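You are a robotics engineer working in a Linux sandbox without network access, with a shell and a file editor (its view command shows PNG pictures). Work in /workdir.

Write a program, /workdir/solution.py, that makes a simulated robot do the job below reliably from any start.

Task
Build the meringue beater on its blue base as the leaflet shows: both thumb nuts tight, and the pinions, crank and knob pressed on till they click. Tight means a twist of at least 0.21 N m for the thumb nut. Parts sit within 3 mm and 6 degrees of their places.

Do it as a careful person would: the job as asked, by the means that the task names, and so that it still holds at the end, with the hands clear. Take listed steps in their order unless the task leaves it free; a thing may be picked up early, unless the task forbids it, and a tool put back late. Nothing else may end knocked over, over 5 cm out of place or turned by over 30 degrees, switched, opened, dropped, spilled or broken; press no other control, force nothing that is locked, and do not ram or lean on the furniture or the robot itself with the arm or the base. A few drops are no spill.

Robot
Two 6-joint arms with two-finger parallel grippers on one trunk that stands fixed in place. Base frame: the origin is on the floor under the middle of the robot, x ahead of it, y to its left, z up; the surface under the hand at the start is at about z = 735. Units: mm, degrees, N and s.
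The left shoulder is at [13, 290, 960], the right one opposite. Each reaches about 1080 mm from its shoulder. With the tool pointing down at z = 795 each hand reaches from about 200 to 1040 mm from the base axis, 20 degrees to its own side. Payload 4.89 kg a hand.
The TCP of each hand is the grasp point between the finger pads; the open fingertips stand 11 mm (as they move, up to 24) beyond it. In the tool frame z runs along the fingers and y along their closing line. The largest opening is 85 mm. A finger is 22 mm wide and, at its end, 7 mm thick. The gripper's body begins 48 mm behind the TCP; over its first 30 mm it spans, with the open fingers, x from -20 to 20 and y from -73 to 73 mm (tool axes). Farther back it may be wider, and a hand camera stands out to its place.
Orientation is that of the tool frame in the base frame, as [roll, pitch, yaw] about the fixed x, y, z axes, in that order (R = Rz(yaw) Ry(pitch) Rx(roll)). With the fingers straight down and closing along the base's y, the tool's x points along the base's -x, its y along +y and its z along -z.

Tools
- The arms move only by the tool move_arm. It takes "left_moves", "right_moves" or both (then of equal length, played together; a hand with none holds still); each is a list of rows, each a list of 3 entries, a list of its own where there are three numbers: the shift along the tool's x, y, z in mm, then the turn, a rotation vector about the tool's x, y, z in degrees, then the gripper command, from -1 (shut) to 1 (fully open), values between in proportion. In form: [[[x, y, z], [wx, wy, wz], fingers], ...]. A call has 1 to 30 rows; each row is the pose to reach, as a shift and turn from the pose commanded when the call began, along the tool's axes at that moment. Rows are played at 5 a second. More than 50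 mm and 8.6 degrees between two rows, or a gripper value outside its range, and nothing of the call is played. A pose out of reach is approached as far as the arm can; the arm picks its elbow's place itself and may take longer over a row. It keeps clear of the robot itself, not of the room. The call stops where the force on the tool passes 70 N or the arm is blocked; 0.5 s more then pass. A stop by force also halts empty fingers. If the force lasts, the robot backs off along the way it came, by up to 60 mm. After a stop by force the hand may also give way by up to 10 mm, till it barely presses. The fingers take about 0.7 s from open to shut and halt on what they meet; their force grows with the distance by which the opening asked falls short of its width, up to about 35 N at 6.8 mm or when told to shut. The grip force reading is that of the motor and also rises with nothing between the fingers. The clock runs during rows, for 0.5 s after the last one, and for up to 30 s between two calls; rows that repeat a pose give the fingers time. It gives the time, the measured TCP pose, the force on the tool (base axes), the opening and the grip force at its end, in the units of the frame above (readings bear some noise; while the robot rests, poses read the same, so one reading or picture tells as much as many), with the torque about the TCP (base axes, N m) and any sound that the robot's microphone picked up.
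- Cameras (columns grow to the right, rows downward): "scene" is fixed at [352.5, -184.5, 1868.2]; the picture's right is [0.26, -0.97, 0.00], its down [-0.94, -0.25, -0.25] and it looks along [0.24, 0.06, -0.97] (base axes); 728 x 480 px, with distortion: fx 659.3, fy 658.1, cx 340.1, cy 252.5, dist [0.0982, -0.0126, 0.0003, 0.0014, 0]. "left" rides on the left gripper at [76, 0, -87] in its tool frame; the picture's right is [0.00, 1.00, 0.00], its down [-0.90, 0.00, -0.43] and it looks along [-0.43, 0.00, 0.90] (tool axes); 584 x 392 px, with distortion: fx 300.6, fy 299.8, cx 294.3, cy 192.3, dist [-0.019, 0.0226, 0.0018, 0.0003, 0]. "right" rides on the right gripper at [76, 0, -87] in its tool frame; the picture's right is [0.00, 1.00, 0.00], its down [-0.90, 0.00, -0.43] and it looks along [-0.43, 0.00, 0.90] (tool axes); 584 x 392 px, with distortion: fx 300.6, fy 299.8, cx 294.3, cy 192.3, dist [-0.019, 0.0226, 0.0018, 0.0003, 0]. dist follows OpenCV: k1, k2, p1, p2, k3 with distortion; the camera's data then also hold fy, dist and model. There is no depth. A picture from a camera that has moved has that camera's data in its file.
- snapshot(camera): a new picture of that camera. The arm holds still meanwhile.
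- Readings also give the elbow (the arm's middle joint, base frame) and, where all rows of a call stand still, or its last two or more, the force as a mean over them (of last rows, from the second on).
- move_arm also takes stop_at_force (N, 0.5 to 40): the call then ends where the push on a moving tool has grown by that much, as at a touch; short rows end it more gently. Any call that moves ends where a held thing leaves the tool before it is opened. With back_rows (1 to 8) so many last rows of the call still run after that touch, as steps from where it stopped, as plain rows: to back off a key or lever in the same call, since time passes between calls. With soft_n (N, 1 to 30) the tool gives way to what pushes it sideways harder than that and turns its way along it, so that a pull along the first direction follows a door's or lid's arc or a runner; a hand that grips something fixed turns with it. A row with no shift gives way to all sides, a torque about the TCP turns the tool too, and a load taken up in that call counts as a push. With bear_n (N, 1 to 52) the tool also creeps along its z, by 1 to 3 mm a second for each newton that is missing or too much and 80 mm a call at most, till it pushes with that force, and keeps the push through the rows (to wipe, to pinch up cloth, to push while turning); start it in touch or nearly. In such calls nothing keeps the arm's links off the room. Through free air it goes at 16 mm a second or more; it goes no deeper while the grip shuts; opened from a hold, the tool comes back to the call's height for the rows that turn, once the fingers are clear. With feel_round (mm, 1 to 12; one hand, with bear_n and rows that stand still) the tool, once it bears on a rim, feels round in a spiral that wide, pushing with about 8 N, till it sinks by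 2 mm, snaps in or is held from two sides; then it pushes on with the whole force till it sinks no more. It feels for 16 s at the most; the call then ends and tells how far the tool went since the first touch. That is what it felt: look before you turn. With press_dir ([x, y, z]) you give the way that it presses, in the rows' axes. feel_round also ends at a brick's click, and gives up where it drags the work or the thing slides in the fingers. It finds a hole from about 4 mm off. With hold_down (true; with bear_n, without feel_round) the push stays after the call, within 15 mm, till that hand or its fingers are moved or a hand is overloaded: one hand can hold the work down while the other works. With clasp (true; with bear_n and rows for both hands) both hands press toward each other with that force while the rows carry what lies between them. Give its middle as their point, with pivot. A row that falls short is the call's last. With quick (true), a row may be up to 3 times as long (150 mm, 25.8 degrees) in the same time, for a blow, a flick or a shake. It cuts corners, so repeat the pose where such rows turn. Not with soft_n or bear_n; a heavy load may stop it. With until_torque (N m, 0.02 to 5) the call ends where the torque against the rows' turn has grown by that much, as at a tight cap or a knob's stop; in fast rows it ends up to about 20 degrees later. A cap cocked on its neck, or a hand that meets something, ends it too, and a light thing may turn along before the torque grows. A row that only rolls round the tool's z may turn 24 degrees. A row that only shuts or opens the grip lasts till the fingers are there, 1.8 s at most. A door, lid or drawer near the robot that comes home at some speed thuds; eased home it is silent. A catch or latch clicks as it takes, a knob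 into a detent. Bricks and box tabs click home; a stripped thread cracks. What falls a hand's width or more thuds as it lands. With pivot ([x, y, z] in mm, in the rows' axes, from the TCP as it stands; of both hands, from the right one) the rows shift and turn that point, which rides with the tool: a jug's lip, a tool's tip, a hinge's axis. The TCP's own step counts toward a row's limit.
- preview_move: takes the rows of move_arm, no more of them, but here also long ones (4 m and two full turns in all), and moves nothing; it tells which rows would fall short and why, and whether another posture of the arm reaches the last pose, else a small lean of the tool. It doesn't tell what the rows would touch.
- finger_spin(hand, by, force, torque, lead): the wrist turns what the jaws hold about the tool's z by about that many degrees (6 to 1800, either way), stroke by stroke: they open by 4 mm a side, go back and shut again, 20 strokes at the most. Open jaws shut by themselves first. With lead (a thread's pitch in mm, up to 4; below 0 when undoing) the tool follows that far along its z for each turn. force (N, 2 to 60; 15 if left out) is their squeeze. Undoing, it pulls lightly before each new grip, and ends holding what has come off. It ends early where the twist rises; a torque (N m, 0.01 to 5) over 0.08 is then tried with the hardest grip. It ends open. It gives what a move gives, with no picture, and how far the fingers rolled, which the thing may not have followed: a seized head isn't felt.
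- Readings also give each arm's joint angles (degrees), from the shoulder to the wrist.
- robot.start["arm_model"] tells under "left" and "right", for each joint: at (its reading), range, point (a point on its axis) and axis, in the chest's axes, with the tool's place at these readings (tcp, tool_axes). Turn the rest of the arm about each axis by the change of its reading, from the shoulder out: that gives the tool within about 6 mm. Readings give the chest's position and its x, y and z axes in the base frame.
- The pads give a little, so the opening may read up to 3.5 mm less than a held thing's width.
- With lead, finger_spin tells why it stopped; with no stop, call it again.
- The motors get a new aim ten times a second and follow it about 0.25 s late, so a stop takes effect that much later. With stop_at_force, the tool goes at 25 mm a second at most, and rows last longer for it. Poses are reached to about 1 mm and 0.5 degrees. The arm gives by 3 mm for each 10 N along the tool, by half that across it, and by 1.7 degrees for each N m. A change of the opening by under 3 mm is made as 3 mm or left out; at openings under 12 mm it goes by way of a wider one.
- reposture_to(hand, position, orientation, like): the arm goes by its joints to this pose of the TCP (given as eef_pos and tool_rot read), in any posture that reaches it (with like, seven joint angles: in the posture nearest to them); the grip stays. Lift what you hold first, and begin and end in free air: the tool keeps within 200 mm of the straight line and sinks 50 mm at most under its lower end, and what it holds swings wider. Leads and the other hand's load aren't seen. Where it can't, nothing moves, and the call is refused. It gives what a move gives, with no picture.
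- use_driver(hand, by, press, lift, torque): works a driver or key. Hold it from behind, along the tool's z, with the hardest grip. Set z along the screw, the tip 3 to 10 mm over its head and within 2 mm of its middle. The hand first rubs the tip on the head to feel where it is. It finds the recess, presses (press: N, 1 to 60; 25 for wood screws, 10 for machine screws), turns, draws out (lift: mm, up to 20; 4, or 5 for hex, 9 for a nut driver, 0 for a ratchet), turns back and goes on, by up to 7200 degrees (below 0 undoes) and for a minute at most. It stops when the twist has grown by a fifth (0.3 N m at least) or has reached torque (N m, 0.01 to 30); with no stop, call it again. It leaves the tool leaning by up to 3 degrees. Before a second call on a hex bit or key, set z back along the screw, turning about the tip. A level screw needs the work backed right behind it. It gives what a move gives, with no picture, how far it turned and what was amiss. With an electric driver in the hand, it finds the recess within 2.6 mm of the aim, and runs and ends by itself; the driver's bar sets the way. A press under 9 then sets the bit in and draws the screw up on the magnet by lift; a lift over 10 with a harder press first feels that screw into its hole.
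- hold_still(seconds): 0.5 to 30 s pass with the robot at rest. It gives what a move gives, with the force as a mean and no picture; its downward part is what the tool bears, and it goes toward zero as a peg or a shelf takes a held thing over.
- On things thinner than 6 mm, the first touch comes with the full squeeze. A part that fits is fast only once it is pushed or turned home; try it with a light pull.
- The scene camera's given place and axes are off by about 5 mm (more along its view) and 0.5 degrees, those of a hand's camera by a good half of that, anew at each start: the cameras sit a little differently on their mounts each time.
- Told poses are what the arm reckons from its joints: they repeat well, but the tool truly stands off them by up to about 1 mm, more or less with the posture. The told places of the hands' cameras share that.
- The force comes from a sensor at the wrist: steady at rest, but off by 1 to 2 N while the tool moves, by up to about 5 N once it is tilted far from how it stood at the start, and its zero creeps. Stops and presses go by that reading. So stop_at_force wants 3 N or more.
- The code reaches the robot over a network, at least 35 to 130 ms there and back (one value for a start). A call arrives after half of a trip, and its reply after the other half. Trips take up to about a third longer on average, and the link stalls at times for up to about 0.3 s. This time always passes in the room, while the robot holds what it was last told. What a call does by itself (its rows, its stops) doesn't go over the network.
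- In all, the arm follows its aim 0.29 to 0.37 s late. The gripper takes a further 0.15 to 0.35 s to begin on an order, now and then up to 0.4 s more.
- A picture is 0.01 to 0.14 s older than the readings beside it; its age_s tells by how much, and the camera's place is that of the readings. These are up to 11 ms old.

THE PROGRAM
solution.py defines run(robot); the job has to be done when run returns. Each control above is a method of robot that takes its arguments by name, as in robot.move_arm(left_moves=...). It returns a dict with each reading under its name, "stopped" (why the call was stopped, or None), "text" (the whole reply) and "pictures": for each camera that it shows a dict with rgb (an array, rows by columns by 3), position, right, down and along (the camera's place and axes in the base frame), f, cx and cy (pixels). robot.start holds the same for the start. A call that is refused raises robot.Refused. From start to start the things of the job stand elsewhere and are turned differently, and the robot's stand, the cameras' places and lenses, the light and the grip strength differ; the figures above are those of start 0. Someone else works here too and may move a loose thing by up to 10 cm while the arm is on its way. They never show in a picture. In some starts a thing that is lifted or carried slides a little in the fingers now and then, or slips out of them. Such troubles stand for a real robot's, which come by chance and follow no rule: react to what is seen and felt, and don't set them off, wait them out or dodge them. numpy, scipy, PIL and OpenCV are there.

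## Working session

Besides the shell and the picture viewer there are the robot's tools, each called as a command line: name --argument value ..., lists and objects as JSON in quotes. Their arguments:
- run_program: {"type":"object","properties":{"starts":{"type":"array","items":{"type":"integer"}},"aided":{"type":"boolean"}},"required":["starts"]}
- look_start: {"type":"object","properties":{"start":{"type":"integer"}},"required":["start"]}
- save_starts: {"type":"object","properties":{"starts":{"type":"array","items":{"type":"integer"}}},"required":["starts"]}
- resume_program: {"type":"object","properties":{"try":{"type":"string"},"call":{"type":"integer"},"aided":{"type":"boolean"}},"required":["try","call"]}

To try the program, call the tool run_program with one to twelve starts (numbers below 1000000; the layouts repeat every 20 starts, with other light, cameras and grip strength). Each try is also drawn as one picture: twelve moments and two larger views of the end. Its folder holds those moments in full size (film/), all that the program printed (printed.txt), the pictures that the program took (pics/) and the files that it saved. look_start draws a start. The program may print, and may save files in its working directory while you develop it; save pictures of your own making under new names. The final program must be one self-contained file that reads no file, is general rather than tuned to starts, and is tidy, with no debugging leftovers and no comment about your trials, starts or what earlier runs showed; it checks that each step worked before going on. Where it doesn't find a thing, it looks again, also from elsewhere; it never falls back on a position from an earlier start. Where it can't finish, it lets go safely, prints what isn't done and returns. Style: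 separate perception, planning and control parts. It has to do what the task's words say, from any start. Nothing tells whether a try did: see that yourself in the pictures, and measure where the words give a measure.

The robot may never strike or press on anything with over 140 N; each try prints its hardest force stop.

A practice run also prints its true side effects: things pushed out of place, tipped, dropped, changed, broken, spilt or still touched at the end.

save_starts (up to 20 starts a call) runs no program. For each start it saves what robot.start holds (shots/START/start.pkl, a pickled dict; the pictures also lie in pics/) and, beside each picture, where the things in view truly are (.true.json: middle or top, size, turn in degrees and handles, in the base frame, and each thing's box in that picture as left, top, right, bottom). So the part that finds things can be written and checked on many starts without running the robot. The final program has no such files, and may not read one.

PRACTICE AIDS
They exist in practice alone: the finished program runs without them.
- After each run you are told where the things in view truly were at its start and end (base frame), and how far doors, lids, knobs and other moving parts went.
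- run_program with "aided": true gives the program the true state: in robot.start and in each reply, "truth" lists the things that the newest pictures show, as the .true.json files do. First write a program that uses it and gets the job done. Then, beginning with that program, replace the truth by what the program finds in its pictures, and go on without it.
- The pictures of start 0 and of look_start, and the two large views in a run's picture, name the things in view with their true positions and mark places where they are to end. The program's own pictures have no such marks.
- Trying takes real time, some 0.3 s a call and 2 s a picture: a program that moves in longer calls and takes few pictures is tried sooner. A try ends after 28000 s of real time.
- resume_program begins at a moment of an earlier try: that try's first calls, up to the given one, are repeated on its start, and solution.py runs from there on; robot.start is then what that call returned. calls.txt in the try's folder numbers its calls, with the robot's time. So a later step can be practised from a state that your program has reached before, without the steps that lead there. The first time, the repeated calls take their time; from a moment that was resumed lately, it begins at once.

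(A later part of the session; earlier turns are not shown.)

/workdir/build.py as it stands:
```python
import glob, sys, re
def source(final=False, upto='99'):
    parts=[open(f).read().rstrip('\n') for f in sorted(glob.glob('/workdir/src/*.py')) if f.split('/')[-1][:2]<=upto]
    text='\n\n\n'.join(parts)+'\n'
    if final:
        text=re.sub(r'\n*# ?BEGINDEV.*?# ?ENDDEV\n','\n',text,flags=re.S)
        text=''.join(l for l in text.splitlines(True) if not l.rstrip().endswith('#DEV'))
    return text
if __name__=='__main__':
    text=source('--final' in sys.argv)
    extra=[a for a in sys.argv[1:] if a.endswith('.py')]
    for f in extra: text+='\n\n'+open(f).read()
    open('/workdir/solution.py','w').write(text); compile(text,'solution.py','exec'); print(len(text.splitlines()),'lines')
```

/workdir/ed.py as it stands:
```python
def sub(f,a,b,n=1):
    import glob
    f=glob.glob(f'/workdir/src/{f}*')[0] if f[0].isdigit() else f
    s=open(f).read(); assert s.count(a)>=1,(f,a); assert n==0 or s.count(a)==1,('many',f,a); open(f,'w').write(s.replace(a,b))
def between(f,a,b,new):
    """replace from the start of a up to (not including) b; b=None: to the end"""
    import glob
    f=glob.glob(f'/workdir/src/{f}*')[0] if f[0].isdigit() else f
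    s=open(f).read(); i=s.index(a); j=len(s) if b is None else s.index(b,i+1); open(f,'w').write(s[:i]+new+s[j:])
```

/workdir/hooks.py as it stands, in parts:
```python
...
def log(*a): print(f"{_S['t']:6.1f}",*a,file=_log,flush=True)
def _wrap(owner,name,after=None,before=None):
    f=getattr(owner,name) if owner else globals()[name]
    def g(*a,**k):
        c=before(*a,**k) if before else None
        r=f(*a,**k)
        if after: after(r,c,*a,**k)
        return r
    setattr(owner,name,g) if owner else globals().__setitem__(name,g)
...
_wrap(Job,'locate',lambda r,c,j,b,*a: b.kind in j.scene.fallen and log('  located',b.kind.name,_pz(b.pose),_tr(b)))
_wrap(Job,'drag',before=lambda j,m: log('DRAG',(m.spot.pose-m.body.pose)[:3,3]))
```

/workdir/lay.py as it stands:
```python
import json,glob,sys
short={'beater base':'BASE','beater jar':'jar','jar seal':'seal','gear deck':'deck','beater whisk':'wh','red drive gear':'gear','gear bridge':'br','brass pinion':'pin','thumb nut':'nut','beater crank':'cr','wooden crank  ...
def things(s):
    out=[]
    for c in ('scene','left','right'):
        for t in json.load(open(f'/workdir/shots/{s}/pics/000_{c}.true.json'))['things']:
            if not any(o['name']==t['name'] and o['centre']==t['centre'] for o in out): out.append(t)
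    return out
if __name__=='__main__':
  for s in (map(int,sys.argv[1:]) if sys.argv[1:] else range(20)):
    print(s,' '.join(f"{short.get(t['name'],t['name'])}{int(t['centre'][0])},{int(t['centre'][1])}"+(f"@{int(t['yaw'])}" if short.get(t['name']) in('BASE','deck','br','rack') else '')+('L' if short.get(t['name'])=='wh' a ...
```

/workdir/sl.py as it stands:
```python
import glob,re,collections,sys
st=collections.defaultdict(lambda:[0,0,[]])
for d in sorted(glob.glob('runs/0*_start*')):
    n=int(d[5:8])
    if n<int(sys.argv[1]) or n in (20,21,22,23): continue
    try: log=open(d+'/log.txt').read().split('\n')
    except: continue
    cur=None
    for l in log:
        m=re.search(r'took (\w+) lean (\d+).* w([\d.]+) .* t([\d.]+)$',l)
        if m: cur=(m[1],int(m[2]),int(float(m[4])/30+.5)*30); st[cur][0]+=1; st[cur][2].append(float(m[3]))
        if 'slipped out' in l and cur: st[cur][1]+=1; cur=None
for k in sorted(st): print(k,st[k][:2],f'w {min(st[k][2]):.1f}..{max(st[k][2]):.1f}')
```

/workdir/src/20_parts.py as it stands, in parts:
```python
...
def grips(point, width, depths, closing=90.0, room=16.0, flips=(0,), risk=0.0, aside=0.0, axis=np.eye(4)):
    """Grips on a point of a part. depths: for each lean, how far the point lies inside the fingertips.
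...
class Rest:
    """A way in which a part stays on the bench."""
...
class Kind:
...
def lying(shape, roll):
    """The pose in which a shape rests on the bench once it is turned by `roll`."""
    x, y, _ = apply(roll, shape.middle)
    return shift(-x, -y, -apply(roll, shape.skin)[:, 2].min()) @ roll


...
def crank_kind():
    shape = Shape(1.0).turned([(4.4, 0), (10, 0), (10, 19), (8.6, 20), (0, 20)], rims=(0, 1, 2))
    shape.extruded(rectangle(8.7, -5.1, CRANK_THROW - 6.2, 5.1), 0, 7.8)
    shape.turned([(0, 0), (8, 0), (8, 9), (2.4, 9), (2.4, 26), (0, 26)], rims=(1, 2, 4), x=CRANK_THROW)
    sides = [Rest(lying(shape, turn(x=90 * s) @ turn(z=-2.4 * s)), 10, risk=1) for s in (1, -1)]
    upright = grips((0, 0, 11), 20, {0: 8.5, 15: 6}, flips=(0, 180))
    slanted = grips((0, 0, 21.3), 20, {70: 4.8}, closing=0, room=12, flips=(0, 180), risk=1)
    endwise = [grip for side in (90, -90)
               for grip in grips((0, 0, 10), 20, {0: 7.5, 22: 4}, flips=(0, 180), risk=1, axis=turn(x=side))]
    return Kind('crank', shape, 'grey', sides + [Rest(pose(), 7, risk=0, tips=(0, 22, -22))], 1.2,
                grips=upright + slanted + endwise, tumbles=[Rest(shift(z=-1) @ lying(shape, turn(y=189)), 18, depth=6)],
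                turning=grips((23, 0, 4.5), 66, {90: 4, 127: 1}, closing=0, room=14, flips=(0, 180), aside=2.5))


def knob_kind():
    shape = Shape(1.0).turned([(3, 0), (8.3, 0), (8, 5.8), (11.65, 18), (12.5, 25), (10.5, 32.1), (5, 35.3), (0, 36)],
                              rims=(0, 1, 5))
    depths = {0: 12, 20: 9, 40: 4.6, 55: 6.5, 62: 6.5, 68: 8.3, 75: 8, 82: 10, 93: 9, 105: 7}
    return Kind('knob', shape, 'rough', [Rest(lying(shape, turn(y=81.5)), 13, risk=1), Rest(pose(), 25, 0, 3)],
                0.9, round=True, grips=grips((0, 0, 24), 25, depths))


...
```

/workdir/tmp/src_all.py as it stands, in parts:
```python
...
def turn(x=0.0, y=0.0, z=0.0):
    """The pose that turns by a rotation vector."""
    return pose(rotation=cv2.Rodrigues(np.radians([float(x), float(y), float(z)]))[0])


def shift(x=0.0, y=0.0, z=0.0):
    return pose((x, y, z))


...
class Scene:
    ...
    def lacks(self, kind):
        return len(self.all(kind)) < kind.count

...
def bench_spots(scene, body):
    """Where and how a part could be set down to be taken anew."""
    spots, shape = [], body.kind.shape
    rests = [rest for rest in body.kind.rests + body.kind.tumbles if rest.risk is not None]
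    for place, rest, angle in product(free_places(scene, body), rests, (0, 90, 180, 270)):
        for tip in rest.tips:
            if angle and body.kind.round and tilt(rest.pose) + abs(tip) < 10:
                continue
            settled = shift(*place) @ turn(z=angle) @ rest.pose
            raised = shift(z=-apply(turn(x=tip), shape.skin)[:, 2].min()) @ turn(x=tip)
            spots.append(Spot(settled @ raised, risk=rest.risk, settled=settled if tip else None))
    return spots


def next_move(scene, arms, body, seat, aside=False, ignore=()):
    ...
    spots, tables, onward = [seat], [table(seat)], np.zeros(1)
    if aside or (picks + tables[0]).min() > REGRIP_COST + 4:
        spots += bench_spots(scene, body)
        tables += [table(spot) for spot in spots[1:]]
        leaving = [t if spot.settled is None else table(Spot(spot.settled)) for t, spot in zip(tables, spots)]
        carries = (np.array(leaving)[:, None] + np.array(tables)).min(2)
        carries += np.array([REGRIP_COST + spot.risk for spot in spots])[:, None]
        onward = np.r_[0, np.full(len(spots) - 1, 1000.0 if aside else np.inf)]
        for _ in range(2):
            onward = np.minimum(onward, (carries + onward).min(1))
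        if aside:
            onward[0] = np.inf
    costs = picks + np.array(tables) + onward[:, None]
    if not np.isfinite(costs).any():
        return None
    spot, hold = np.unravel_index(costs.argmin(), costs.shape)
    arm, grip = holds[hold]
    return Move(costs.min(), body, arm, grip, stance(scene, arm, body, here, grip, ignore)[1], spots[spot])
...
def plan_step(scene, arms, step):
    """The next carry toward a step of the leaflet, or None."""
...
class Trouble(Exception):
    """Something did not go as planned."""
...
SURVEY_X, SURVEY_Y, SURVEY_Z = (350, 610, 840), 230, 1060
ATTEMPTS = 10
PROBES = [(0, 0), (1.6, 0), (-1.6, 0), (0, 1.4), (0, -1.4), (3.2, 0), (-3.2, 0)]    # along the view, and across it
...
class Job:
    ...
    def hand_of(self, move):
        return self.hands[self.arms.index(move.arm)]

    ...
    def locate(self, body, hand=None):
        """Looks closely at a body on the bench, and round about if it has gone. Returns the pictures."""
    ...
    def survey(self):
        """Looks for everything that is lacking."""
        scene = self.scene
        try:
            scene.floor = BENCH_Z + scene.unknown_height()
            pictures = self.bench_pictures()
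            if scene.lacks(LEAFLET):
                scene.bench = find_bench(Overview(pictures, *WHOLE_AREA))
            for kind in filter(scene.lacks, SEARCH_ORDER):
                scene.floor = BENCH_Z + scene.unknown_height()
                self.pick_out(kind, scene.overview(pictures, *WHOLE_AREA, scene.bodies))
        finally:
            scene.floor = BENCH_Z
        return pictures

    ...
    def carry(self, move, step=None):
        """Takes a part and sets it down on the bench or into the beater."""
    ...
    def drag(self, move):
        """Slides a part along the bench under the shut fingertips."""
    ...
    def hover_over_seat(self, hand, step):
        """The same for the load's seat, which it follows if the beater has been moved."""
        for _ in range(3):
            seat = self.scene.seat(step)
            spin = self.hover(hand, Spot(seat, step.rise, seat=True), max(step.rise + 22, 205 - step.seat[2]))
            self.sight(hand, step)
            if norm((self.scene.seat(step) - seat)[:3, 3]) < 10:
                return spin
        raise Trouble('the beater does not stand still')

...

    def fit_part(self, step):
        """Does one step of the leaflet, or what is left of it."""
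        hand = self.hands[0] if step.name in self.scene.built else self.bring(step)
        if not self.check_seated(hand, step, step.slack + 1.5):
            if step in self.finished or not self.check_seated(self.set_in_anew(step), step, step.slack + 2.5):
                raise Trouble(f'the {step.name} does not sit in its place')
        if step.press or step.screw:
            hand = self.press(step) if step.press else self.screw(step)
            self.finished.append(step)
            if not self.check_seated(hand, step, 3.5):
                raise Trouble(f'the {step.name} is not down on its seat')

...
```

```bash
cd /workdir && python3 - <<'E'
from ed import *
sub('20',"tumbles=[Rest(shift(z=-1) @ lying(shape, turn(y=189)), 18, depth=6)],","tumbles=[inverted], turning=lengthwise + grips((0, 0, 9), 20, {171: 4}))\n")
between('20',"                turning=grips((23, 0, 4.5)","def knob_kind","\n")
sub('20',"    return Kind('crank', shape,","""    inverted = Rest(shift(z=-1) @ lying(shape, turn(y=189)), 18, risk=2, depth=6)
    lengthwise = grips((23, 0, 4.5), 66, {90: 4, 127: 1}, closing=0, room=14, flips=(0, 180), aside=2.5)
    return Kind('crank', shape,""")
sub('20',"grips((0, 0, 9), 20, {171: 4}))","\n                + grips((0, 0, 9), 20, {171: 4}, flips=(0, 180)))")
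sub('20',"turning=lengthwise + \n","turning=lengthwise\n")
sub('45',"        for _ in range(2):\n            onward","        for _ in range(3):\n            onward")
sub('45',"rests = [rest for rest in body.kind.rests + body.kind.tumbles if rest.risk is not None]","tumbles = body.kind.tumbles if body.kind in scene.fallen else []\n    rests = [rest for rest in body.kind.rests + tumbles if rest.risk is not None]")
sub('60',"ATTEMPTS = 10","ATTEMPTS = 14")
between('60',"        scene = self.scene\n        for _ in range(6):\n            move = plan_step","    def fit_part",'''        scene, looked = self.scene, False
        for _ in range(8):
            move = plan_step(scene, self.arms, step)
            if move and move.grip is step.kind.drag:
                self.drag(move)
            elif move:
                self.carry(move, step)
                if move.spot.seat:
                    return self.hand_of(move)
            elif looked:
                break
            elif scene.lacks(step.kind):
                self.survey()
            else:
                self.locate(next(body for body in scene.all(step.kind) if body.loose))
            looked = not move
        raise Trouble(f'the {step.kind.name} cannot be found or taken')

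''')
sub('hooks.py',"_wrap(Job,'drag'","_wrap(Hand,'set_jaws',lambda r,c,h,o: o==0 and not h.load and h.width>1 and log('   shut',h.width))\n_wrap(Job,'drag'")
E
sed -n '/^def crank_kind/,/^def knob_kind/p' src/20_parts.py | tail -12; (timeout 580 sh all2.sh p1.py 2>&1 | cut -c1-260)
```

```text
    upright = grips((0, 0, 11), 20, {0: 8.5, 15: 6}, flips=(0, 180))
    slanted = grips((0, 0, 21.3), 20, {70: 4.8}, closing=0, room=12, flips=(0, 180), risk=1)
    endwise = [grip for side in (90, -90)
               for grip in grips((0, 0, 10), 20, {0: 7.5, 22: 4}, flips=(0, 180), risk=1, axis=turn(x=side))]
    inverted = Rest(shift(z=-1) @ lying(shape, turn(y=189)), 18, risk=2, depth=6)
    lengthwise = grips((23, 0, 4.5), 66, {90: 4, 127: 1}, closing=0, room=14, flips=(0, 180), aside=2.5)
    return Kind('crank', shape, 'grey', sides + [Rest(pose(), 7, risk=0, tips=(0, 22, -22))], 1.2,
                grips=upright + slanted + endwise, tumbles=[inverted], turning=lengthwise
                + grips((0, 0, 9), 20, {171: 4}, flips=(0, 180)))


def knob_kind():
```

```bash
cd /workdir && pkill -f p1.py; cat tmp/o1.txt tmp/o2.txt | cut -c1-250
```

```text
0 139s  whisk>bench:L30c23 whisk:L30c11 whisk>bench:L87c22 whisk:L30c11 crank>bench:L70c18 knob:L62c15
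1 130s  whisk>bench:L87c22 whisk:L30c11 nut:R0c14 crank>bench:R0c28 crank>bench:R70c18 knob>bench:L82c20 knob:R40c10
2 113s  deck:R0c3!a whisk:L15c6 whisk:L15c8 crank>bench:R0c30 crank>bench:R70c19 knob:L40c11
3 87s  deck:R0c2!a crank>bench:R70c19 knob:R40c10
4 81s  deck:R0c2!a crank>bench:L70c25 knob:L40c11
10 130s  pinion:R15c9 crank>bench:R0c29 crank>bench:L70c18 knob>bench:R82c20 knob:L40c10
11 149s  tow[-24.25 -14.  ] (82.0, 0, 42) seal:L15c12 whisk:L15c8 whisk:L42c12 pinion:R42c17 crank>bench:R70c20 knob:L55c13
12 129s  pinion:R15c14 crank>bench:R70c19
13 74s  tow[-44.43 -11.91] (82.0, 0, 42) whisk>bench:L87c27 whisk:L30c11 pinion:L15c9 gear:R15c7!ab knob:L40c11
```

```bash
cd /workdir && python3 - <<'E'
from ed import *
sub('20',"""    lengthwise = grips((23, 0, 4.5), 66, {90: 4, 127: 1}, closing=0, room=14, flips=(0, 180), aside=2.5)
""","""    turning = (grips((23, 0, 4.5), 66, {90: 4, 127: 1}, closing=0, room=14, flips=(0, 180), aside=2.5)
               + grips((0, 0, 9), 20, {171: 4}, flips=(0, 180)))
""")
sub('20',"""turning=lengthwise
                + grips((0, 0, 9), 20, {171: 4}, flips=(0, 180)))""","turning=turning)")
E
ps aux --sort=-%cpu | head -3 | cut -c1-150; python3 build.py hooks.py
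```

```text
USER       PID %CPU %MEM    VSZ   RSS TTY      STAT START   TIME COMMAND
root       436  0.6  0.0      0     0 ?        I    05:32   1:58 [kdamond.0]
2609 lines
```

run_program --starts '[211,215,202,205,206,207,209,210,213,214]' --aided true

```text
start 211: the program ran to its end; ended at 973 s after 420 calls; force stops 0; side effects: none; picture: runs/028_start211/film.png
truly, at the start (base frame, mm): beater base middle [878.0, -100.0, 829.0], turned -87.0 degrees; beater jar middle [635.0, -132.0, 791.0], turned -174.0 degrees; jar seal middle [942.0, 100.0, 741.0], turned -171.0 degrees; gear deck middle [942.0, -329.0, 752.0], turned -97.0 degrees; beater whisk middle [787.0, 216.0, 753.0], turned 112.0 degrees; beater whisk middle [798.0, 286.0, 805.0], turned -138.0 degrees; red drive gear middle [637.0, -1.0, 763.0], turned -57.0 degrees; gear bridge middle [831.0, -340.0, 754.0], turned -90.0 degrees; brass pinion middle [639.0, 148.0, 743.0], turned 159.0 degrees; brass pinion middle [992.0, -145.0, 743.0], turned -116.0 degrees; thumb nut middle [763.0, 92.0, 743.0], turned -98.0 degrees; thumb nut middle [690.0, 87.0, 743.0], turned 24.0 degrees; beater crank middle [724.0, -364.0, 744.0], turned -45.0 degrees; wooden crank knob middle [843.0, 61.0, 746.0], turned -91.0 degrees; gear block middle [737.0, -275.0, 744.0], turned -90.0 degrees; bridge rest middle [825.0, -340.0, 743.0], turned -90.0 degrees
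truly, at the end (base frame, mm): beater base middle [866.0, -114.0, 829.0], turned -96.0 degrees; beater jar middle [867.0, -113.0, 806.0], turned -163.0 degrees; jar seal middle [867.0, -113.0, 861.0], turned 168.0 degrees; gear deck middle [866.0, -114.0, 884.0], turned -96.0 degrees; beater whisk middle [853.0, -134.0, 829.0], turned -88.0 degrees; beater whisk middle [857.0, -92.0, 829.0], turned -151.0 degrees; red drive gear middle [886.0, -116.0, 897.0], turned -112.0 degrees; gear bridge middle [878.0, -115.0, 904.0], turned -96.0 degrees; brass pinion middle [857.0, -92.0, 891.0], turned 164.0 degrees; brass pinion middle [852.0, -134.0, 891.0], turned 123.0 degrees; thumb nut middle [763.0, 92.0, 743.0], turned -98.0 degrees; thumb nut middle [875.0, -32.0, 922.0], turned -7.0 degrees; beater crank middle [724.0, -364.0, 744.0], turned -45.0 degrees; wooden crank knob middle [841.0, 61.0, 746.0], turned -139.0 degrees
Trouble: no hand reaches the left thumb nut.
Trouble: no hand reaches the left thumb nut.
Trouble: no hand reaches the left thumb nut.
Trouble: no hand reaches the left thumb nut.
Trouble: no hand reaches the left thumb nut.
Trouble: no hand reaches the left thumb nut.
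Trouble: no hand reaches the left thumb nut.
Trouble: no hand reaches the left thumb nut.
Trouble: no hand reaches the left thumb nut.
Trouble: no hand reaches the left thumb nut.
Trouble: no hand reaches the left thumb nut.
Trouble: no hand reaches the left thumb nut.
Trouble: no hand reaches the left thumb nut.
Trouble: no hand reaches the left thumb nut.
Gave up: no hand reaches the left thumb nut.
Not done: left thumb nut, right thumb nut, crank, knob.
sim 973s cpu 202s pics 122

start 215: the program ran to its end; ended at 1525 s after 515 calls; force stops 0; side effects: none; picture: runs/028_start215/film.png
truly, at the start (base frame, mm): beater base middle [769.0, -30.0, 829.0], turned -94.0 degrees; beater jar middle [649.0, 157.0, 791.0], turned 174.0 degrees; jar seal middle [783.0, 155.0, 741.0], turned -92.0 degrees; gear deck middle [839.0, -299.0, 752.0], turned -90.0 degrees; beater whisk middle [766.0, 136.0, 805.0], turned -105.0 degrees; beater whisk middle [644.0, 351.0, 805.0], turned -155.0 degrees; red drive gear middle [650.0, -96.0, 763.0], turned -8.0 degrees; gear bridge middle [734.0, -278.0, 754.0], turned -90.0 degrees; brass pinion middle [709.0, 268.0, 743.0], turned 145.0 degrees; brass pinion middle [437.0, 118.0, 743.0], turned -90.0 degrees; thumb nut middle [662.0, -283.0, 743.0], turned -26.0 degrees; thumb nut middle [515.0, 157.0, 743.0], turned 127.0 degrees; beater crank middle [604.0, -384.0, 744.0], turned -129.0 degrees; wooden crank knob middle [660.0, -29.0, 746.0], turned 96.0 degrees; whisk rack middle [785.0, 305.0, 800.0], turned -90.0 degrees; gear block middle [637.0, -225.0, 744.0], turned -90.0 degrees
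truly, at the end (base frame, mm): beater base middle [768.0, -30.0, 829.0], turned -94.0 degrees; beater jar middle [769.0, -30.0, 806.0], turned 153.0 degrees; jar seal middle [769.0, -30.0, 861.0], turned -98.0 degrees; gear deck middle [768.0, -30.0, 884.0], turned -94.0 degrees; beater whisk middle [755.0, -49.0, 829.0], turned -95.0 degrees; beater whisk middle [758.0, -8.0, 829.0], turned 177.0 degrees; red drive gear middle [788.0, -32.0, 897.0], turned -80.0 degrees; gear bridge middle [779.0, -30.0, 904.0], turned -94.0 degrees; brass pinion middle [755.0, -49.0, 891.0], turned -167.0 degrees; brass pinion middle [758.0, -8.0, 891.0], turned -111.0 degrees; thumb nut middle [762.0, -111.0, 915.0], turned 98.0 degrees; thumb nut middle [775.0, 52.0, 915.0], turned 159.0 degrees; beater crank middle [786.0, -55.0, 924.0], turned -94.0 degrees; wooden crank knob middle [784.0, -80.0, 937.0], turned -81.0 degrees
Trouble: the pinion slipped out of the fingers.
The beater is built.
sim 1525s cpu 256s pics 123

start 202: the program ran to its end; ended at 1628 s after 538 calls; force stops 0; side effects: none; picture: runs/028_start202/film.png
truly, at the start (base frame, mm): beater base middle [823.0, -26.0, 829.0], turned -89.0 degrees; beater jar middle [716.0, 166.0, 791.0], turned -84.0 degrees; jar seal middle [887.0, 164.0, 741.0], turned -93.0 degrees; gear deck middle [890.0, -285.0, 752.0], turned -90.0 degrees; beater whisk middle [923.0, 236.0, 805.0], turned -117.0 degrees; beater whisk middle [733.0, 262.0, 805.0], turned -87.0 degrees; red drive gear middle [607.0, -424.0, 763.0], turned 162.0 degrees; gear bridge middle [774.0, -271.0, 754.0], turned -78.0 degrees; brass pinion middle [555.0, 75.0, 743.0], turned -98.0 degrees; brass pinion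 middle [710.0, 67.0, 743.0], turned 72.0 degrees; thumb nut middle [616.0, 8.0, 743.0], turned 83.0 degrees; thumb nut middle [694.0, -81.0, 743.0], turned 106.0 degrees; beater crank middle [594.0, -49.0, 744.0], turned -158.0 degrees; wooden crank knob middle [497.0, 185.0, 746.0], turned -154.0 degrees; whisk rack middle [835.0, 305.0, 800.0], turned -90.0 degrees; gear block middle [687.0, -225.0, 744.0], turned -90.0 degrees
truly, at the end (base frame, mm): beater base middle [822.0, -26.0, 829.0], turned -89.0 degrees; beater jar middle [823.0, -26.0, 806.0], turned -112.0 degrees; jar seal middle [823.0, -26.0, 861.0], turned -170.0 degrees; gear deck middle [822.0, -26.0, 884.0], turned -89.0 degrees; beater whisk middle [811.0, -47.0, 829.0], turned -168.0 degrees; beater whisk middle [810.0, -5.0, 829.0], turned -102.0 degrees; red drive gear middle [842.0, -26.0, 897.0], turned -180.0 degrees; gear bridge middle [833.0, -25.0, 904.0], turned -89.0 degrees; brass pinion middle [810.0, -5.0, 891.0], turned -105.0 degrees; brass pinion middle [811.0, -47.0, 891.0], turned 119.0 degrees; thumb nut middle [821.0, 56.0, 915.0], turned 71.0 degrees; thumb nut middle [824.0, -108.0, 915.0], turned -178.0 degrees; beater crank middle [842.0, -50.0, 924.0], turned -89.0 degrees; wooden crank knob middle [843.0, -75.0, 936.0], turned 154.0 degrees
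Trouble: the right hand has no free way.
Trouble: the right hand has no free way.
Trouble: the right hand has no free way.
Trouble: the right hand has no free way.
Trouble: the deck slipped out of the fingers.
Trouble: the crank slipped out of the fingers.
The beater is built.
sim 1628s cpu 211s pics 126

start 205: the program ran to its end; ended at 1326 s after 441 calls; force stops 0; side effects: none; picture: runs/028_start205/film.png
truly, at the start (base frame, mm): beater base middle [806.0, -86.0, 829.0], turned -83.0 degrees; beater jar middle [647.0, 317.0, 791.0], turned 111.0 degrees; jar seal middle [835.0, 111.0, 741.0], turned -99.0 degrees; gear deck middle [888.0, -360.0, 752.0], turned -84.0 degrees; beater whisk middle [710.0, 170.0, 805.0], turned -161.0 degrees; beater whisk middle [878.0, 35.0, 759.0], turned 52.0 degrees; red drive gear middle [516.0, -167.0, 763.0], turned 131.0 degrees; gear bridge middle [781.0, -340.0, 754.0], turned -90.0 degrees; brass pinion middle [694.0, -72.0, 743.0], turned -25.0 degrees; brass pinion middle [607.0, -139.0, 743.0], turned 130.0 degrees; thumb nut middle [647.0, -388.0, 743.0], turned 168.0 degrees; thumb nut middle [580.0, -40.0, 743.0], turned 37.0 degrees; beater crank middle [575.0, -287.0, 744.0], turned 88.0 degrees; wooden crank knob middle [670.0, 92.0, 746.0], turned 74.0 degrees; gear block middle [687.0, -275.0, 744.0], turned -90.0 degrees; bridge rest middle [775.0, -340.0, 743.0], turned -90.0 degrees
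truly, at the end (base frame, mm): beater base middle [806.0, -86.0, 829.0], turned -82.0 degrees; beater jar middle [806.0, -86.0, 806.0], turned 73.0 degrees; jar seal middle [806.0, -86.0, 861.0], turned 136.0 degrees; gear deck middle [806.0, -86.0, 884.0], turned -82.0 degrees; beater whisk middle [792.0, -66.0, 829.0], turned 148.0 degrees; beater whisk middle [798.0, -108.0, 829.0], turned 42.0 degrees; red drive gear middle [826.0, -83.0, 897.0], turned 129.0 degrees; gear bridge middle [817.0, -84.0, 904.0], turned -82.0 degrees; brass pinion middle [798.0, -108.0, 891.0], turned 26.0 degrees; brass pinion middle [792.0, -66.0, 891.0], turned 85.0 degrees; thumb nut middle [795.0, -5.0, 915.0], turned -170.0 degrees; thumb nut middle [817.0, -167.0, 915.0], turned 80.0 degrees; beater crank middle [830.0, -107.0, 924.0], turned -80.0 degrees; wooden crank knob middle [834.0, -132.0, 937.0], turned -179.0 degrees
The beater is built.
sim 1326s cpu 188s pics 110

start 206: the program ran to its end; ended at 26 s after 18 calls; force stops 0; side effects: none; picture: runs/028_start206/film.png
truly, at the start (base frame, mm): beater base middle [768.0, -48.0, 829.0], turned -144.0 degrees; beater jar middle [700.0, 138.0, 791.0], turned -90.0 degrees; jar seal middle [840.0, 151.0, 741.0], turned -96.0 degrees; gear deck middle [840.0, -285.0, 752.0], turned -90.0 degrees; beater whisk middle [697.0, 286.0, 805.0], turned -106.0 degrees; beater whisk middle [708.0, 385.0, 805.0], turned 117.0 degrees; red drive gear middle [519.0, -230.0, 763.0], turned 137.0 degrees; gear bridge middle [731.0, -290.0, 754.0], turned -90.0 degrees; brass pinion middle [583.0, -94.0, 743.0], turned -179.0 degrees; brass pinion middle [637.0, 294.0, 743.0], turned 56.0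 degrees; thumb nut middle [512.0, -93.0, 743.0], turned -149.0 degrees; thumb nut middle [529.0, 17.0, 743.0], turned 1.0 degrees; beater crank middle [571.0, -355.0, 744.0], turned 76.0 degrees; wooden crank knob middle [551.0, 180.0, 746.0], turned -138.0 degrees; gear block middle [637.0, -225.0, 744.0], turned -90.0 degrees; bridge rest middle [725.0, -290.0, 743.0], turned -90.0 degrees
truly, at the end (base frame, mm): beater base middle [768.0, -48.0, 829.0], turned -144.0 degrees; beater jar middle [700.0, 138.0, 791.0], turned -90.0 degrees; jar seal middle [840.0, 151.0, 741.0], turned -96.0 degrees; gear deck middle [840.0, -285.0, 752.0], turned -90.0 degrees; beater whisk middle [697.0, 286.0, 805.0], turned -106.0 degrees; beater whisk middle [708.0, 385.0, 805.0], turned 117.0 degrees; red drive gear middle [519.0, -230.0, 763.0], turned 137.0 degrees; gear bridge middle [731.0, -290.0, 754.0], turned -90.0 degrees; brass pinion middle [583.0, -94.0, 743.0], turned -179.0 degrees; brass pinion middle [637.0, 294.0, 743.0], turned 56.0 degrees; thumb nut middle [512.0, -93.0, 743.0], turned -149.0 degrees; thumb nut middle [529.0, 17.0, 743.0], turned 1.0 degrees; beater crank middle [571.0, -355.0, 744.0], turned 76.0 degrees; wooden crank knob middle [551.0, 180.0, 746.0], turned -138.0 degrees; bridge rest middle [725.0, -290.0, 743.0], turned -90.0 degrees; leaflet middle [1020.0, -34.0, 868.0], turned -91.0 degrees
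Trouble: the right hand has no free way.
Trouble: the right hand has no free way.
Trouble: the right hand has no free way.
Trouble: the right hand has no free way.
Trouble: the right hand has no free way.
Trouble: the right hand has no free way.
Trouble: the right hand has no free way.
Trouble: the right hand has no free way.
Trouble: the right hand has no free way.
Trouble: the right hand has no free way.
Trouble: the right hand has no free way.
Trouble: the right hand has no free way.
Trouble: the right hand has no free way.
Trouble: the right hand has no free way.
Gave up: the right hand has no free way.
Trouble: the right hand has no free way.
Trouble: the right hand has no free way.
Trouble: the right hand has no free way.
Trouble: the right hand has no free way.
Trouble: the right hand has no free way.
Trouble: the right hand has no free way.
Trouble: the right hand has no free way.
Trouble: the right hand has no free way.
Trouble: the right hand has no free way.
Trouble: the right hand has no free way.
Trouble: the right hand has no free way.
Trouble: the right hand has no free way.
Trouble: the right hand has no free way.
Trouble: the right hand has no free way.
Not done: jar, seal, deck, left whisk, right whisk, left pinion, right pinion, drive gear, bridge, left thumb nut, right thumb nut, crank, knob.
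sim 26s cpu 63s pics 6

start 207: the program ran to its end; ended at 2826 s after 864 calls; force stops 0; side effects: none; picture: runs/028_start207/film.png
truly, at the start (base frame, mm): beater base middle [762.0, -101.0, 829.0], turned 170.0 degrees; beater jar middle [454.0, 202.0, 791.0], turned 58.0 degrees; jar seal middle [763.0, 97.0, 741.0], turned -6.0 degrees; gear deck middle [836.0, -299.0, 752.0], turned -86.0 degrees; beater whisk middle [805.0, 375.0, 805.0], turned -165.0 degrees; beater whisk middle [598.0, 8.0, 805.0], turned 146.0 degrees; red drive gear middle [598.0, -400.0, 763.0], turned -153.0 degrees; gear bridge middle [707.0, -349.0, 754.0], turned -88.0 degrees; brass pinion middle [686.0, 195.0, 743.0], turned 157.0 degrees; brass pinion middle [534.0, -252.0, 743.0], turned -104.0 degrees; thumb nut middle [551.0, -173.0, 743.0], turned -75.0 degrees; thumb nut middle [555.0, -121.0, 743.0], turned -63.0 degrees; beater crank middle [603.0, -188.0, 744.0], turned -87.0 degrees; wooden crank knob middle [617.0, 277.0, 746.0], turned 68.0 degrees; whisk rack middle [785.0, 255.0, 800.0], turned -90.0 degrees; bridge rest middle [702.0, -349.0, 743.0], turned -88.0 degrees
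truly, at the end (base frame, mm): beater base middle [762.0, -101.0, 829.0], turned 170.0 degrees; beater jar middle [763.0, -102.0, 806.0], turned 17.0 degrees; jar seal middle [763.0, -102.0, 861.0], turned -26.0 degrees; gear deck middle [763.0, -101.0, 884.0], turned 170.0 degrees; beater whisk middle [786.0, -93.0, 829.0], turned 163.0 degrees; beater whisk middle [745.0, -86.0, 829.0], turned -120.0 degrees; red drive gear middle [759.0, -120.0, 897.0], turned -55.0 degrees; gear bridge middle [761.0, -112.0, 904.0], turned 170.0 degrees; brass pinion middle [745.0, -86.0, 891.0], turned 171.0 degrees; brass pinion middle [786.0, -93.0, 891.0], turned -131.0 degrees; thumb nut middle [682.0, -87.0, 915.0], turned -101.0 degrees; thumb nut middle [843.0, -115.0, 915.0], turned -160.0 degrees; beater crank middle [736.0, -113.0, 924.0], turned 161.0 degrees; wooden crank knob middle [712.0, -104.0, 936.0], turned 155.0 degrees
Trouble: the whisk slipped out of the fingers.
Trouble: the whisk slipped out of the fingers.
Trouble: the crank slipped out of the fingers.
Trouble: the crank is not where it was.
Trouble: the crank is not where it was.
Trouble: the crank slipped out of the fingers.
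Trouble: the crank is not where it was.
Trouble: the crank is not where it was.
Trouble: the crank is not where it was.
Trouble: the crank is not where it was.
Trouble: the crank is not where it was.
Trouble: the crank is not where it was.
Trouble: the fingertips missed the crank.
The beater is built.
sim 2826s cpu 1035s pics 246

start 209: the program ran to its end; ended at 1435 s after 478 calls; force stops 0; side effects: none; picture: runs/028_start209/film.png
truly, at the start (base frame, mm): beater base middle [811.0, -37.0, 829.0], turned -80.0 degrees; beater jar middle [523.0, 72.0, 791.0], turned 25.0 degrees; jar seal middle [754.0, 163.0, 741.0], turned -91.0 degrees; gear deck middle [836.0, -302.0, 752.0], turned 85.0 degrees; beater whisk middle [681.0, 56.0, 805.0], turned 113.0 degrees; beater whisk middle [607.0, 338.0, 805.0], turned 139.0 degrees; red drive gear middle [641.0, -146.0, 763.0], turned 88.0 degrees; gear bridge middle [715.0, -299.0, 754.0], turned -89.0 degrees; brass pinion middle [649.0, 38.0, 743.0], turned 136.0 degrees; brass pinion middle [593.0, -41.0, 743.0], turned 153.0 degrees; thumb nut middle [552.0, -199.0, 743.0], turned -2.0 degrees; thumb nut middle [493.0, -146.0, 743.0], turned 168.0 degrees; beater crank middle [619.0, -359.0, 744.0], turned -32.0 degrees; wooden crank knob middle [450.0, 207.0, 746.0], turned 44.0 degrees; bridge rest middle [710.0, -299.0, 743.0], turned -89.0 degrees; gear block middle [637.0, -225.0, 744.0], turned -90.0 degrees
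truly, at the end (base frame, mm): beater base middle [811.0, -37.0, 829.0], turned -80.0 degrees; beater jar middle [811.0, -38.0, 806.0], turned 22.0 degrees; jar seal middle [811.0, -38.0, 861.0], turned -93.0 degrees; gear deck middle [812.0, -37.0, 884.0], turned -80.0 degrees; beater whisk middle [797.0, -19.0, 829.0], turned 67.0 degrees; beater whisk middle [803.0, -60.0, 829.0], turned 79.0 degrees; red drive gear middle [831.0, -34.0, 897.0], turned 11.0 degrees; gear bridge middle [823.0, -35.0, 904.0], turned -80.0 degrees; brass pinion middle [803.0, -60.0, 891.0], turned 163.0 degrees; brass pinion middle [797.0, -19.0, 891.0], turned 103.0 degrees; thumb nut middle [826.0, -118.0, 915.0], turned 63.0 degrees; thumb nut middle [796.0, 44.0, 915.0], turned -178.0 degrees; beater crank middle [834.0, -57.0, 924.0], turned -83.0 degrees; wooden crank knob middle [837.0, -82.0, 937.0], turned -97.0 degrees
Trouble: the fingers missed the pinion.
The beater is built.
sim 1435s cpu 211s pics 119

start 210: the program ran to its end; ended at 1423 s after 482 calls; force stops 0; side effects: none; picture: runs/028_start210/film.png
truly, at the start (base frame, mm): beater base middle [654.0, -58.0, 829.0], turned -91.0 degrees; beater jar middle [575.0, 158.0, 791.0], turned -88.0 degrees; jar seal middle [745.0, 157.0, 741.0], turned -97.0 degrees; gear deck middle [738.0, -290.0, 752.0], turned -86.0 degrees; beater whisk middle [763.0, 336.0, 805.0], turned -19.0 degrees; beater whisk middle [817.0, 218.0, 805.0], turned 123.0 degrees; red drive gear middle [429.0, -380.0, 763.0], turned -58.0 degrees; gear bridge middle [623.0, -293.0, 754.0], turned -90.0 degrees; brass pinion middle [771.0, 18.0, 743.0], turned -7.0 degrees; brass pinion middle [551.0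, -9.0, 743.0], turned -47.0 degrees; thumb nut middle [416.0, 202.0, 743.0], turned -32.0 degrees; thumb nut middle [421.0, -203.0, 743.0], turned 62.0 degrees; beater crank middle [502.0, -339.0, 744.0], turned -85.0 degrees; wooden crank knob middle [532.0, -145.0, 746.0], turned -107.0 degrees; bridge rest middle [618.0, -293.0, 743.0], turned -90.0 degrees; whisk rack middle [685.0, 305.0, 800.0], turned -90.0 degrees
truly, at the end (base frame, mm): beater base middle [654.0, -58.0, 829.0], turned -91.0 degrees; beater jar middle [655.0, -59.0, 806.0], turned -116.0 degrees; jar seal middle [655.0, -59.0, 861.0], turned -163.0 degrees; gear deck middle [655.0, -58.0, 884.0], turned -91.0 degrees; beater whisk middle [643.0, -79.0, 829.0], turned -125.0 degrees; beater whisk middle [644.0, -37.0, 829.0], turned 121.0 degrees; red drive gear middle [675.0, -59.0, 897.0], turned -59.0 degrees; gear bridge middle [666.0, -58.0, 904.0], turned -91.0 degrees; brass pinion middle [644.0, -37.0, 891.0], turned 35.0 degrees; brass pinion middle [643.0, -79.0, 891.0], turned -59.0 degrees; thumb nut middle [656.0, 24.0, 915.0], turned -49.0 degrees; thumb nut middle [653.0, -140.0, 915.0], turned 112.0 degrees; beater crank middle [675.0, -83.0, 924.0], turned -90.0 degrees; wooden crank knob middle [675.0, -108.0, 936.0], turned 133.0 degrees
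The beater is built.
sim 1423s cpu 217s pics 114

start 213: the program ran to its end; ended at 22 s after 16 calls; force stops 0; side effects: none; picture: runs/028_start213/film.png
truly, at the start (base frame, mm): beater base middle [844.0, -87.0, 829.0], turned 174.0 degrees; beater jar middle [716.0, 113.0, 791.0], turned 116.0 degrees; jar seal middle [895.0, 135.0, 741.0], turned -87.0 degrees; gear deck middle [890.0, -285.0, 752.0], turned -90.0 degrees; beater whisk middle [612.0, 213.0, 805.0], turned 105.0 degrees; beater whisk middle [881.0, 87.0, 752.0], turned -25.0 degrees; red drive gear middle [746.0, -486.0, 763.0], turned 152.0 degrees; gear bridge middle [770.0, -297.0, 754.0], turned -82.0 degrees; brass pinion middle [909.0, 43.0, 743.0], turned 84.0 degrees; brass pinion middle [639.0, -89.0, 743.0], turned -144.0 degrees; thumb nut middle [663.0, -29.0, 743.0], turned -23.0 degrees; thumb nut middle [652.0, -301.0, 743.0], turned 151.0 degrees; beater crank middle [533.0, -125.0, 744.0], turned -104.0 degrees; wooden crank knob middle [714.0, 340.0, 746.0], turned -16.0 degrees; gear block middle [687.0, -225.0, 744.0], turned -90.0 degrees; bridge rest middle [765.0, -298.0, 743.0], turned -82.0 degrees
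truly, at the end (base frame, mm): beater base middle [844.0, -87.0, 829.0], turned 174.0 degrees; beater jar middle [716.0, 113.0, 791.0], turned 116.0 degrees; jar seal middle [895.0, 135.0, 741.0], turned -87.0 degrees; gear deck middle [890.0, -285.0, 752.0], turned -90.0 degrees; beater whisk middle [612.0, 213.0, 805.0], turned 105.0 degrees; beater whisk middle [881.0, 87.0, 752.0], turned -25.0 degrees; red drive gear middle [746.0, -486.0, 763.0], turned 152.0 degrees; gear bridge middle [770.0, -297.0, 754.0], turned -82.0 degrees; brass pinion middle [909.0, 43.0, 743.0], turned 84.0 degrees; brass pinion middle [639.0, -89.0, 743.0], turned -144.0 degrees; thumb nut middle [663.0, -29.0, 743.0], turned -23.0 degrees; thumb nut middle [652.0, -301.0, 743.0], turned 151.0 degrees; beater crank middle [533.0, -125.0, 744.0], turned -104.0 degrees; wooden crank knob middle [714.0, 340.0, 746.0], turned -16.0 degrees; bridge rest middle [765.0, -298.0, 743.0], turned -82.0 degrees; gear block middle [687.0, -225.0, 744.0], turned -90.0 degrees
Trouble: the right hand has no free way.
Trouble: the right hand has no free way.
Trouble: the right hand has no free way.
Trouble: the right hand has no free way.
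Trouble: the right hand has no free way.
Trouble: the right hand has no free way.
Trouble: the right hand has no free way.
Trouble: the right hand has no free way.
Trouble: the right hand has no free way.
Trouble: the right hand has no free way.
Trouble: the right hand has no free way.
Trouble: the right hand has no free way.
Trouble: the right hand has no free way.
Trouble: the right hand has no free way.
Gave up: the right hand has no free way.
Trouble: the right hand has no free way.
Trouble: the right hand has no free way.
Trouble: the right hand has no free way.
Trouble: the right hand has no free way.
Trouble: the right hand has no free way.
Trouble: the right hand has no free way.
Trouble: the right hand has no free way.
Trouble: the right hand has no free way.
Trouble: the right hand has no free way.
Trouble: the right hand has no free way.
Trouble: the right hand has no free way.
Trouble: the right hand has no free way.
Trouble: the right hand has no free way.
Trouble: the right hand has no free way.
Not done: jar, seal, deck, left whisk, right whisk, left pinion, right pinion, drive gear, bridge, left thumb nut, right thumb nut, crank, knob.
sim 22s cpu 37s pics 6

start 214: the program ran to its end; ended at 1482 s after 494 calls; force stops 0; side effects: none; picture: runs/028_start214/film.png
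truly, at the start (base frame, mm): beater base middle [577.0, -109.0, 829.0], turned 162.0 degrees; beater jar middle [631.0, 69.0, 791.0], turned -100.0 degrees; jar seal middle [784.0, 74.0, 741.0], turned -72.0 degrees; gear deck middle [791.0, -269.0, 752.0], turned -95.0 degrees; beater whisk middle [751.0, 28.0, 755.0], turned 166.0 degrees; beater whisk middle [528.0, 154.0, 805.0], turned 73.0 degrees; red drive gear middle [674.0, -501.0, 763.0], turned 167.0 degrees; gear bridge middle [681.0, -331.0, 754.0], turned -93.0 degrees; brass pinion middle [786.0, -36.0, 743.0], turned 14.0 degrees; brass pinion middle [472.0, -341.0, 743.0], turned 158.0 degrees; thumb nut middle [516.0, -235.0, 743.0], turned -4.0 degrees; thumb nut middle [520.0, 61.0, 743.0], turned -176.0 degrees; beater crank middle [538.0, -350.0, 744.0], turned 179.0 degrees; wooden crank knob middle [706.0, 377.0, 746.0], turned 144.0 degrees; whisk rack middle [735.0, 255.0, 800.0], turned -90.0 degrees; gear block middle [587.0, -275.0, 744.0], turned -90.0 degrees
truly, at the end (base frame, mm): beater base middle [577.0, -109.0, 829.0], turned 162.0 degrees; beater jar middle [578.0, -109.0, 806.0], turned -97.0 degrees; jar seal middle [577.0, -109.0, 861.0], turned -103.0 degrees; gear deck middle [577.0, -109.0, 884.0], turned 162.0 degrees; beater whisk middle [561.0, -91.0, 829.0], turned -63.0 degrees; beater whisk middle [601.0, -105.0, 829.0], turned 103.0 degrees; red drive gear middle [571.0, -128.0, 897.0], turned -64.0 degrees; gear bridge middle [574.0, -120.0, 904.0], turned 162.0 degrees; brass pinion middle [601.0, -105.0, 891.0], turned -10.0 degrees; brass pinion middle [561.0, -91.0, 891.0], turned 137.0 degrees; thumb nut middle [499.0, -84.0, 915.0], turned -53.0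 degrees; thumb nut middle [655.0, -134.0, 915.0], turned -116.0 degrees; beater crank middle [548.0, -120.0, 924.0], turned 161.0 degrees; wooden crank knob middle [524.0, -111.0, 937.0], turned 6.0 degrees
Trouble: the knob cannot be taken that way.
The beater is built.
sim 1482s cpu 209s pics 120
```

```bash
cd /workdir && grep -E "TOW|took base|FIND BEATER|tow stop|pinion lean|TROUBLE|seated left thumb" runs/028_start211/log.txt | head -16 | cut -c1-170; grep -B4 -A5 "missed the" runs/028_start209/log.txt | cut -c1-170;  awk '/CARRY crank/{f=1} f' runs/028_start207/log.txt | grep -v -E "recover$|mount|OFF|STOP" | cut -c1-150 | head -64
```

```text
  76.2 TOW 23.0 (array([-24.2, -14. ,   0. ]), (82.0, 0, 42))
  90.5    p11 FIND BEATER True [878.2 -99.8   0.3] h-87.4 t0.0
 103.6   took base lean 44 r [ 882.8 -194.6  789.9] w14.0 F[ 0.3  2.  -1.2] load [878.2 -99.7   0.2] h-87.4 t0.0
 124.4    p14 FIND BEATER True [ 865.3 -112.9    0.7] h-96.7 t0.0
 124.4 TOW 17.6 (array([ 2. , -1.5,  0. ]), (82.0, 0, 42))
 133.9    p16 FIND BEATER True [ 865.7 -112.6    0.6] h-96.6 t0.0
 147.7   took base lean 44 r [ 846.4 -201.9  790.5] w14.0 F[0.1 5.4 1.5] load [ 865.7 -112.6    0.2] h-96.6 t0.0
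 164.3    p19 FIND BEATER True [ 866.9 -113.8   -0.1] h-95.8 t0.0
 164.3 TOW 17.4 (array([-1. , -0.5,  0. ]), (82.0, 0, 42))
 180.6    p21 FIND BEATER True [ 867.2 -113.1   -0.6] h-95.7 t0.0
 195.3   took base lean 44 l [ 850.9 -185.   790.3] w14.0 F[-0.1 -1.5  0. ] load [ 867.2 -113.2   -0.1] h-95.7 t0.0
 210.5    p24 FIND BEATER True [ 866.6 -113.5   -0.6] h-96.1 t0.0
 210.5 TOW 17.6 (array([-0.2, -0.8,  0. ]), (82.0, 0, 42))
 219.8    p26 FIND BEATER True [ 866.5 -113.3   -0.1] h-96.0 t0.0
 234.5   took base lean 44 l [ 850.3 -185.4  790.4] w14.0 F[-0.5 -0.9 -0.2] load [ 866.5 -113.3    0.2] h-95.9 t0.1
 250.1    p29 FIND BEATER True [ 866.9 -113.5   -0.3] h-96.0 t0.0
 451.4   p49 seated left pinion True [-0.2 -0.3  1.7] tilt 0.9 yaw 59.5 sup 0.38 col 0.77 | true z 891 tilt 0
 451.4 CARRY pinion R lean 0 cost 6 from [649.9  37.3] to seat
 464.1    p51 detect pinion 1.21/0.38@649,38t0 0.02/0.02@715,30t0 0.01/0.01@586,35t0
 471.7    p52 refit [ 0.  -0.2  0.4] [ 0.  -0.   0.2] [649.2  38.5   0.3] h13.0 t0.0
 478.9 TROUBLE the fingers missed the pinion
 478.9 recover
 484.2 CARRY pinion R lean 0 cost 6 from [649.4  38. ] to seat
 495.6    p54 detect pinion 1.32/0.45@590,40t0 0.01/0.01@662,40t0 0.01/0.01@522,44t0
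 505.6    p56 detect pinion 1.10/0.34@590,39t0 0.04/0.04@727,38t0 0.03/0.03@687,42t0
 516.0    p58 detect pinion 1.31/0.46@590,40t0 0.14/0.14@727,46t0 0.01/0.01@652,40t0
1329.2 CARRY crank R lean 70 cost 18 from [ 603.3 -188.6] to [ 520.  -160.     3.7] h180.0 t22.0
1361.0    p109 detect crank 1.26/0.50@603,-188t90 0.96/0.32@609,-188t0 0.85/0.25@604,-194t90
1369.4    p110 refit [-0.  -0.4 -0.1] [0.  0.  0.1] [ 615.1 -164.5   10.4] h-86.9 t90.0
1376.1    shut 20.0
1376.1   took crank lean 70 r [ 586.9 -167.5  762.6] w20.0 F[-0.5 -0.9  0.1] load [ 615.  -164.9   10.3] h-86.7 t90.0
1383.5    HEARD thud
1383.5 TROUBLE the crank slipped out of the fingers
1383.5   let go r [ 520.2 -164.9  843.5] w0.0 F[-0.9 -1.1  1. ] load [ 520.4 -159.6   75.8] h-179.8 t22.2
1395.0    p112 detect crank 1.02/0.44@509,-157t90 0.46/0.14@528,-119t171
1395.0    p112 detect crank 1.02/0.44@509,-157t90 0.46/0.14@528,-119t171
1419.8    p114 detect crank 1.23/0.48@510,-156t90 0.55/0.21@530,-121t0 0.41/0.28@671,-109t15
1440.3    p116 detect crank 1.04/0.46@509,-157t90 0.46/0.15@528,-120t171 0.38/0.08@545,-159t90
1440.3    p116 detect crank 1.04/0.46@509,-157t90 0.46/0.15@528,-120t171 0.38/0.08@545,-159t90
1440.3 TROUBLE the crank is not where it was
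1490.4    p122 detect crank 1.21/0.47@510,-157t90
1490.4 CARRY crank R lean 70 cost 18 from [ 509.7 -156.7] to [ 520.  -160.     3.7] h90.0 t22.0
1528.8    p124 detect crank 1.04/0.45@510,-156t90 0.45/0.15@531,-120t171
1528.8    p124 detect crank 1.04/0.45@510,-156t90 0.45/0.15@531,-120t171
1557.5    p126 detect crank 1.21/0.47@510,-156t90 0.57/0.15@686,-109t0 0.47/0.12@528,-119t171
1579.5    p128 detect crank 1.02/0.45@509,-157t90 0.45/0.15@527,-120t171
1579.5    p128 detect crank 1.02/0.45@509,-157t90 0.45/0.15@527,-120t171
1579.5 TROUBLE the crank is not where it was
1628.2    p134 detect crank 1.04/0.40@510,-155t90 0.62/0.13@1091,49t90
1673.9    p136 detect crank 1.08/0.45@508,-159t90 0.43/0.10@554,-140t171
1673.9 CARRY crank R lean 70 cost 18 from [ 508.4 -158.7] to [540.    0.    3.7] h180.0 t22.0
1720.0    p138 detect crank 1.21/0.53@509,-157t90 0.50/0.16@527,-120t171 0.43/0.10@546,-160t90
1720.0   located crank [ 535.  -151.6   10.4] h-139.6 t90.0 | true z 744 tilt 90
1734.2    p139 refit [0.1 0.1 0.2] [ 0. -0.  0.] [ 535.  -151.6   10.4] h-139.6 t90.0
1740.9    shut 20.0
1740.9   took crank lean 70 r [ 516.9 -130.9  764. ] w20.0 F[ 0.2 -0.5  0. ] load [ 535.1 -151.4   10.6] h-139.6 t90.0
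1746.0 TROUBLE the crank slipped out of the fingers
1746.0   let go r [ 517.2 -100.6  835. ] w0.0 F[-0.7 -1.7  0.1] load [ 531.3 -117.9   75.7] h-148.8 t76.0
1758.1    p141 detect crank 1.03/0.48@578,-196t90
1758.1    p141 detect crank 0.46/0.25@571,-186t171
1774.8    p143 detect crank 1.06/0.41@578,-196t90 0.51/0.28@676,-100t9
1791.2    p145 detect crank 1.03/0.46@578,-195t90 0.44/0.11@615,-205t90
1791.2    p145 detect crank 1.03/0.46@578,-195t90 0.44/0.11@615,-205t90
1791.2 TROUBLE the crank is not where it was
1825.8    p151 detect crank 1.15/0.46@579,-195t90
1859.7    p153 detect crank 1.12/0.42@579,-196t90
1859.7 CARRY crank R lean 70 cost 18 from [ 578.5 -195.9] to [540.    0.    3.7] h-90.0 t22.0
1894.7    p155 detect crank 1.03/0.43@578,-195t90 0.70/0.51@727,-178t128 0.45/0.13@614,-176t90
1894.7    p155 detect crank 1.03/0.43@578,-195t90 0.45/0.13@614,-176t90
1912.9    p157 detect crank 1.05/0.42@579,-195t90
1912.9    p157 detect crank 1.05/0.42@579,-195t90
1912.9 TROUBLE the crank is not where it was
1950.0    p163 detect crank 1.25/0.48@578,-196t90
1950.0 CARRY crank R lean 70 cost 18 from [ 578.3 -196. ] to [540.    0.    3.7] h-90.0 t22.0
1987.6    p165 detect crank 1.01/0.42@578,-195t90 0.49/0.24@714,-39t169 0.45/0.13@614,-176t90
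1987.6    p165 detect crank 1.01/0.42@578,-195t90 0.45/0.13@614,-176t90
2005.3    p167 detect crank 1.16/0.49@578,-194t90 0.42/0.11@621,-177t90
2020.5    p169 detect crank 1.02/0.43@578,-195t90 0.51/0.20@683,-48t171 0.43/0.11@589,-164t90
2020.5    p169 detect crank 1.02/0.43@578,-195t90 0.43/0.11@589,-164t90
2020.5 TROUBLE the crank is not where it was
2061.9    p175 detect crank 1.08/0.45@578,-194t90 0.65/0.15@1091,48t90
2098.3    p177 detect crank 1.20/0.46@578,-196t90
2098.3 CARRY crank R lean 70 cost 18 from [ 578.4 -195.8] to [540.    0.    3.7] h-90.0 t22.0
2138.7    p179 detect crank 1.04/0.45@578,-196t90 0.42/0.10@614,-186t90
2138.7    p179 detect crank 1.04/0.45@578,-196t90 0.42/0.10@614,-186t90
2159.8    p181 detect crank 1.16/0.49@578,-194t90 0.38/0.08@611,-191t90
2180.0    p183 detect crank 1.02/0.44@577,-195t90 0.41/0.10@621,-177t90
2180.0    p183 detect crank 1.02/0.44@577,-195t90 0.41/0.10@621,-177t90
2180.0 TROUBLE the crank is not where it was
2217.1    p189 detect crank 1.16/0.48@579,-195t90
```

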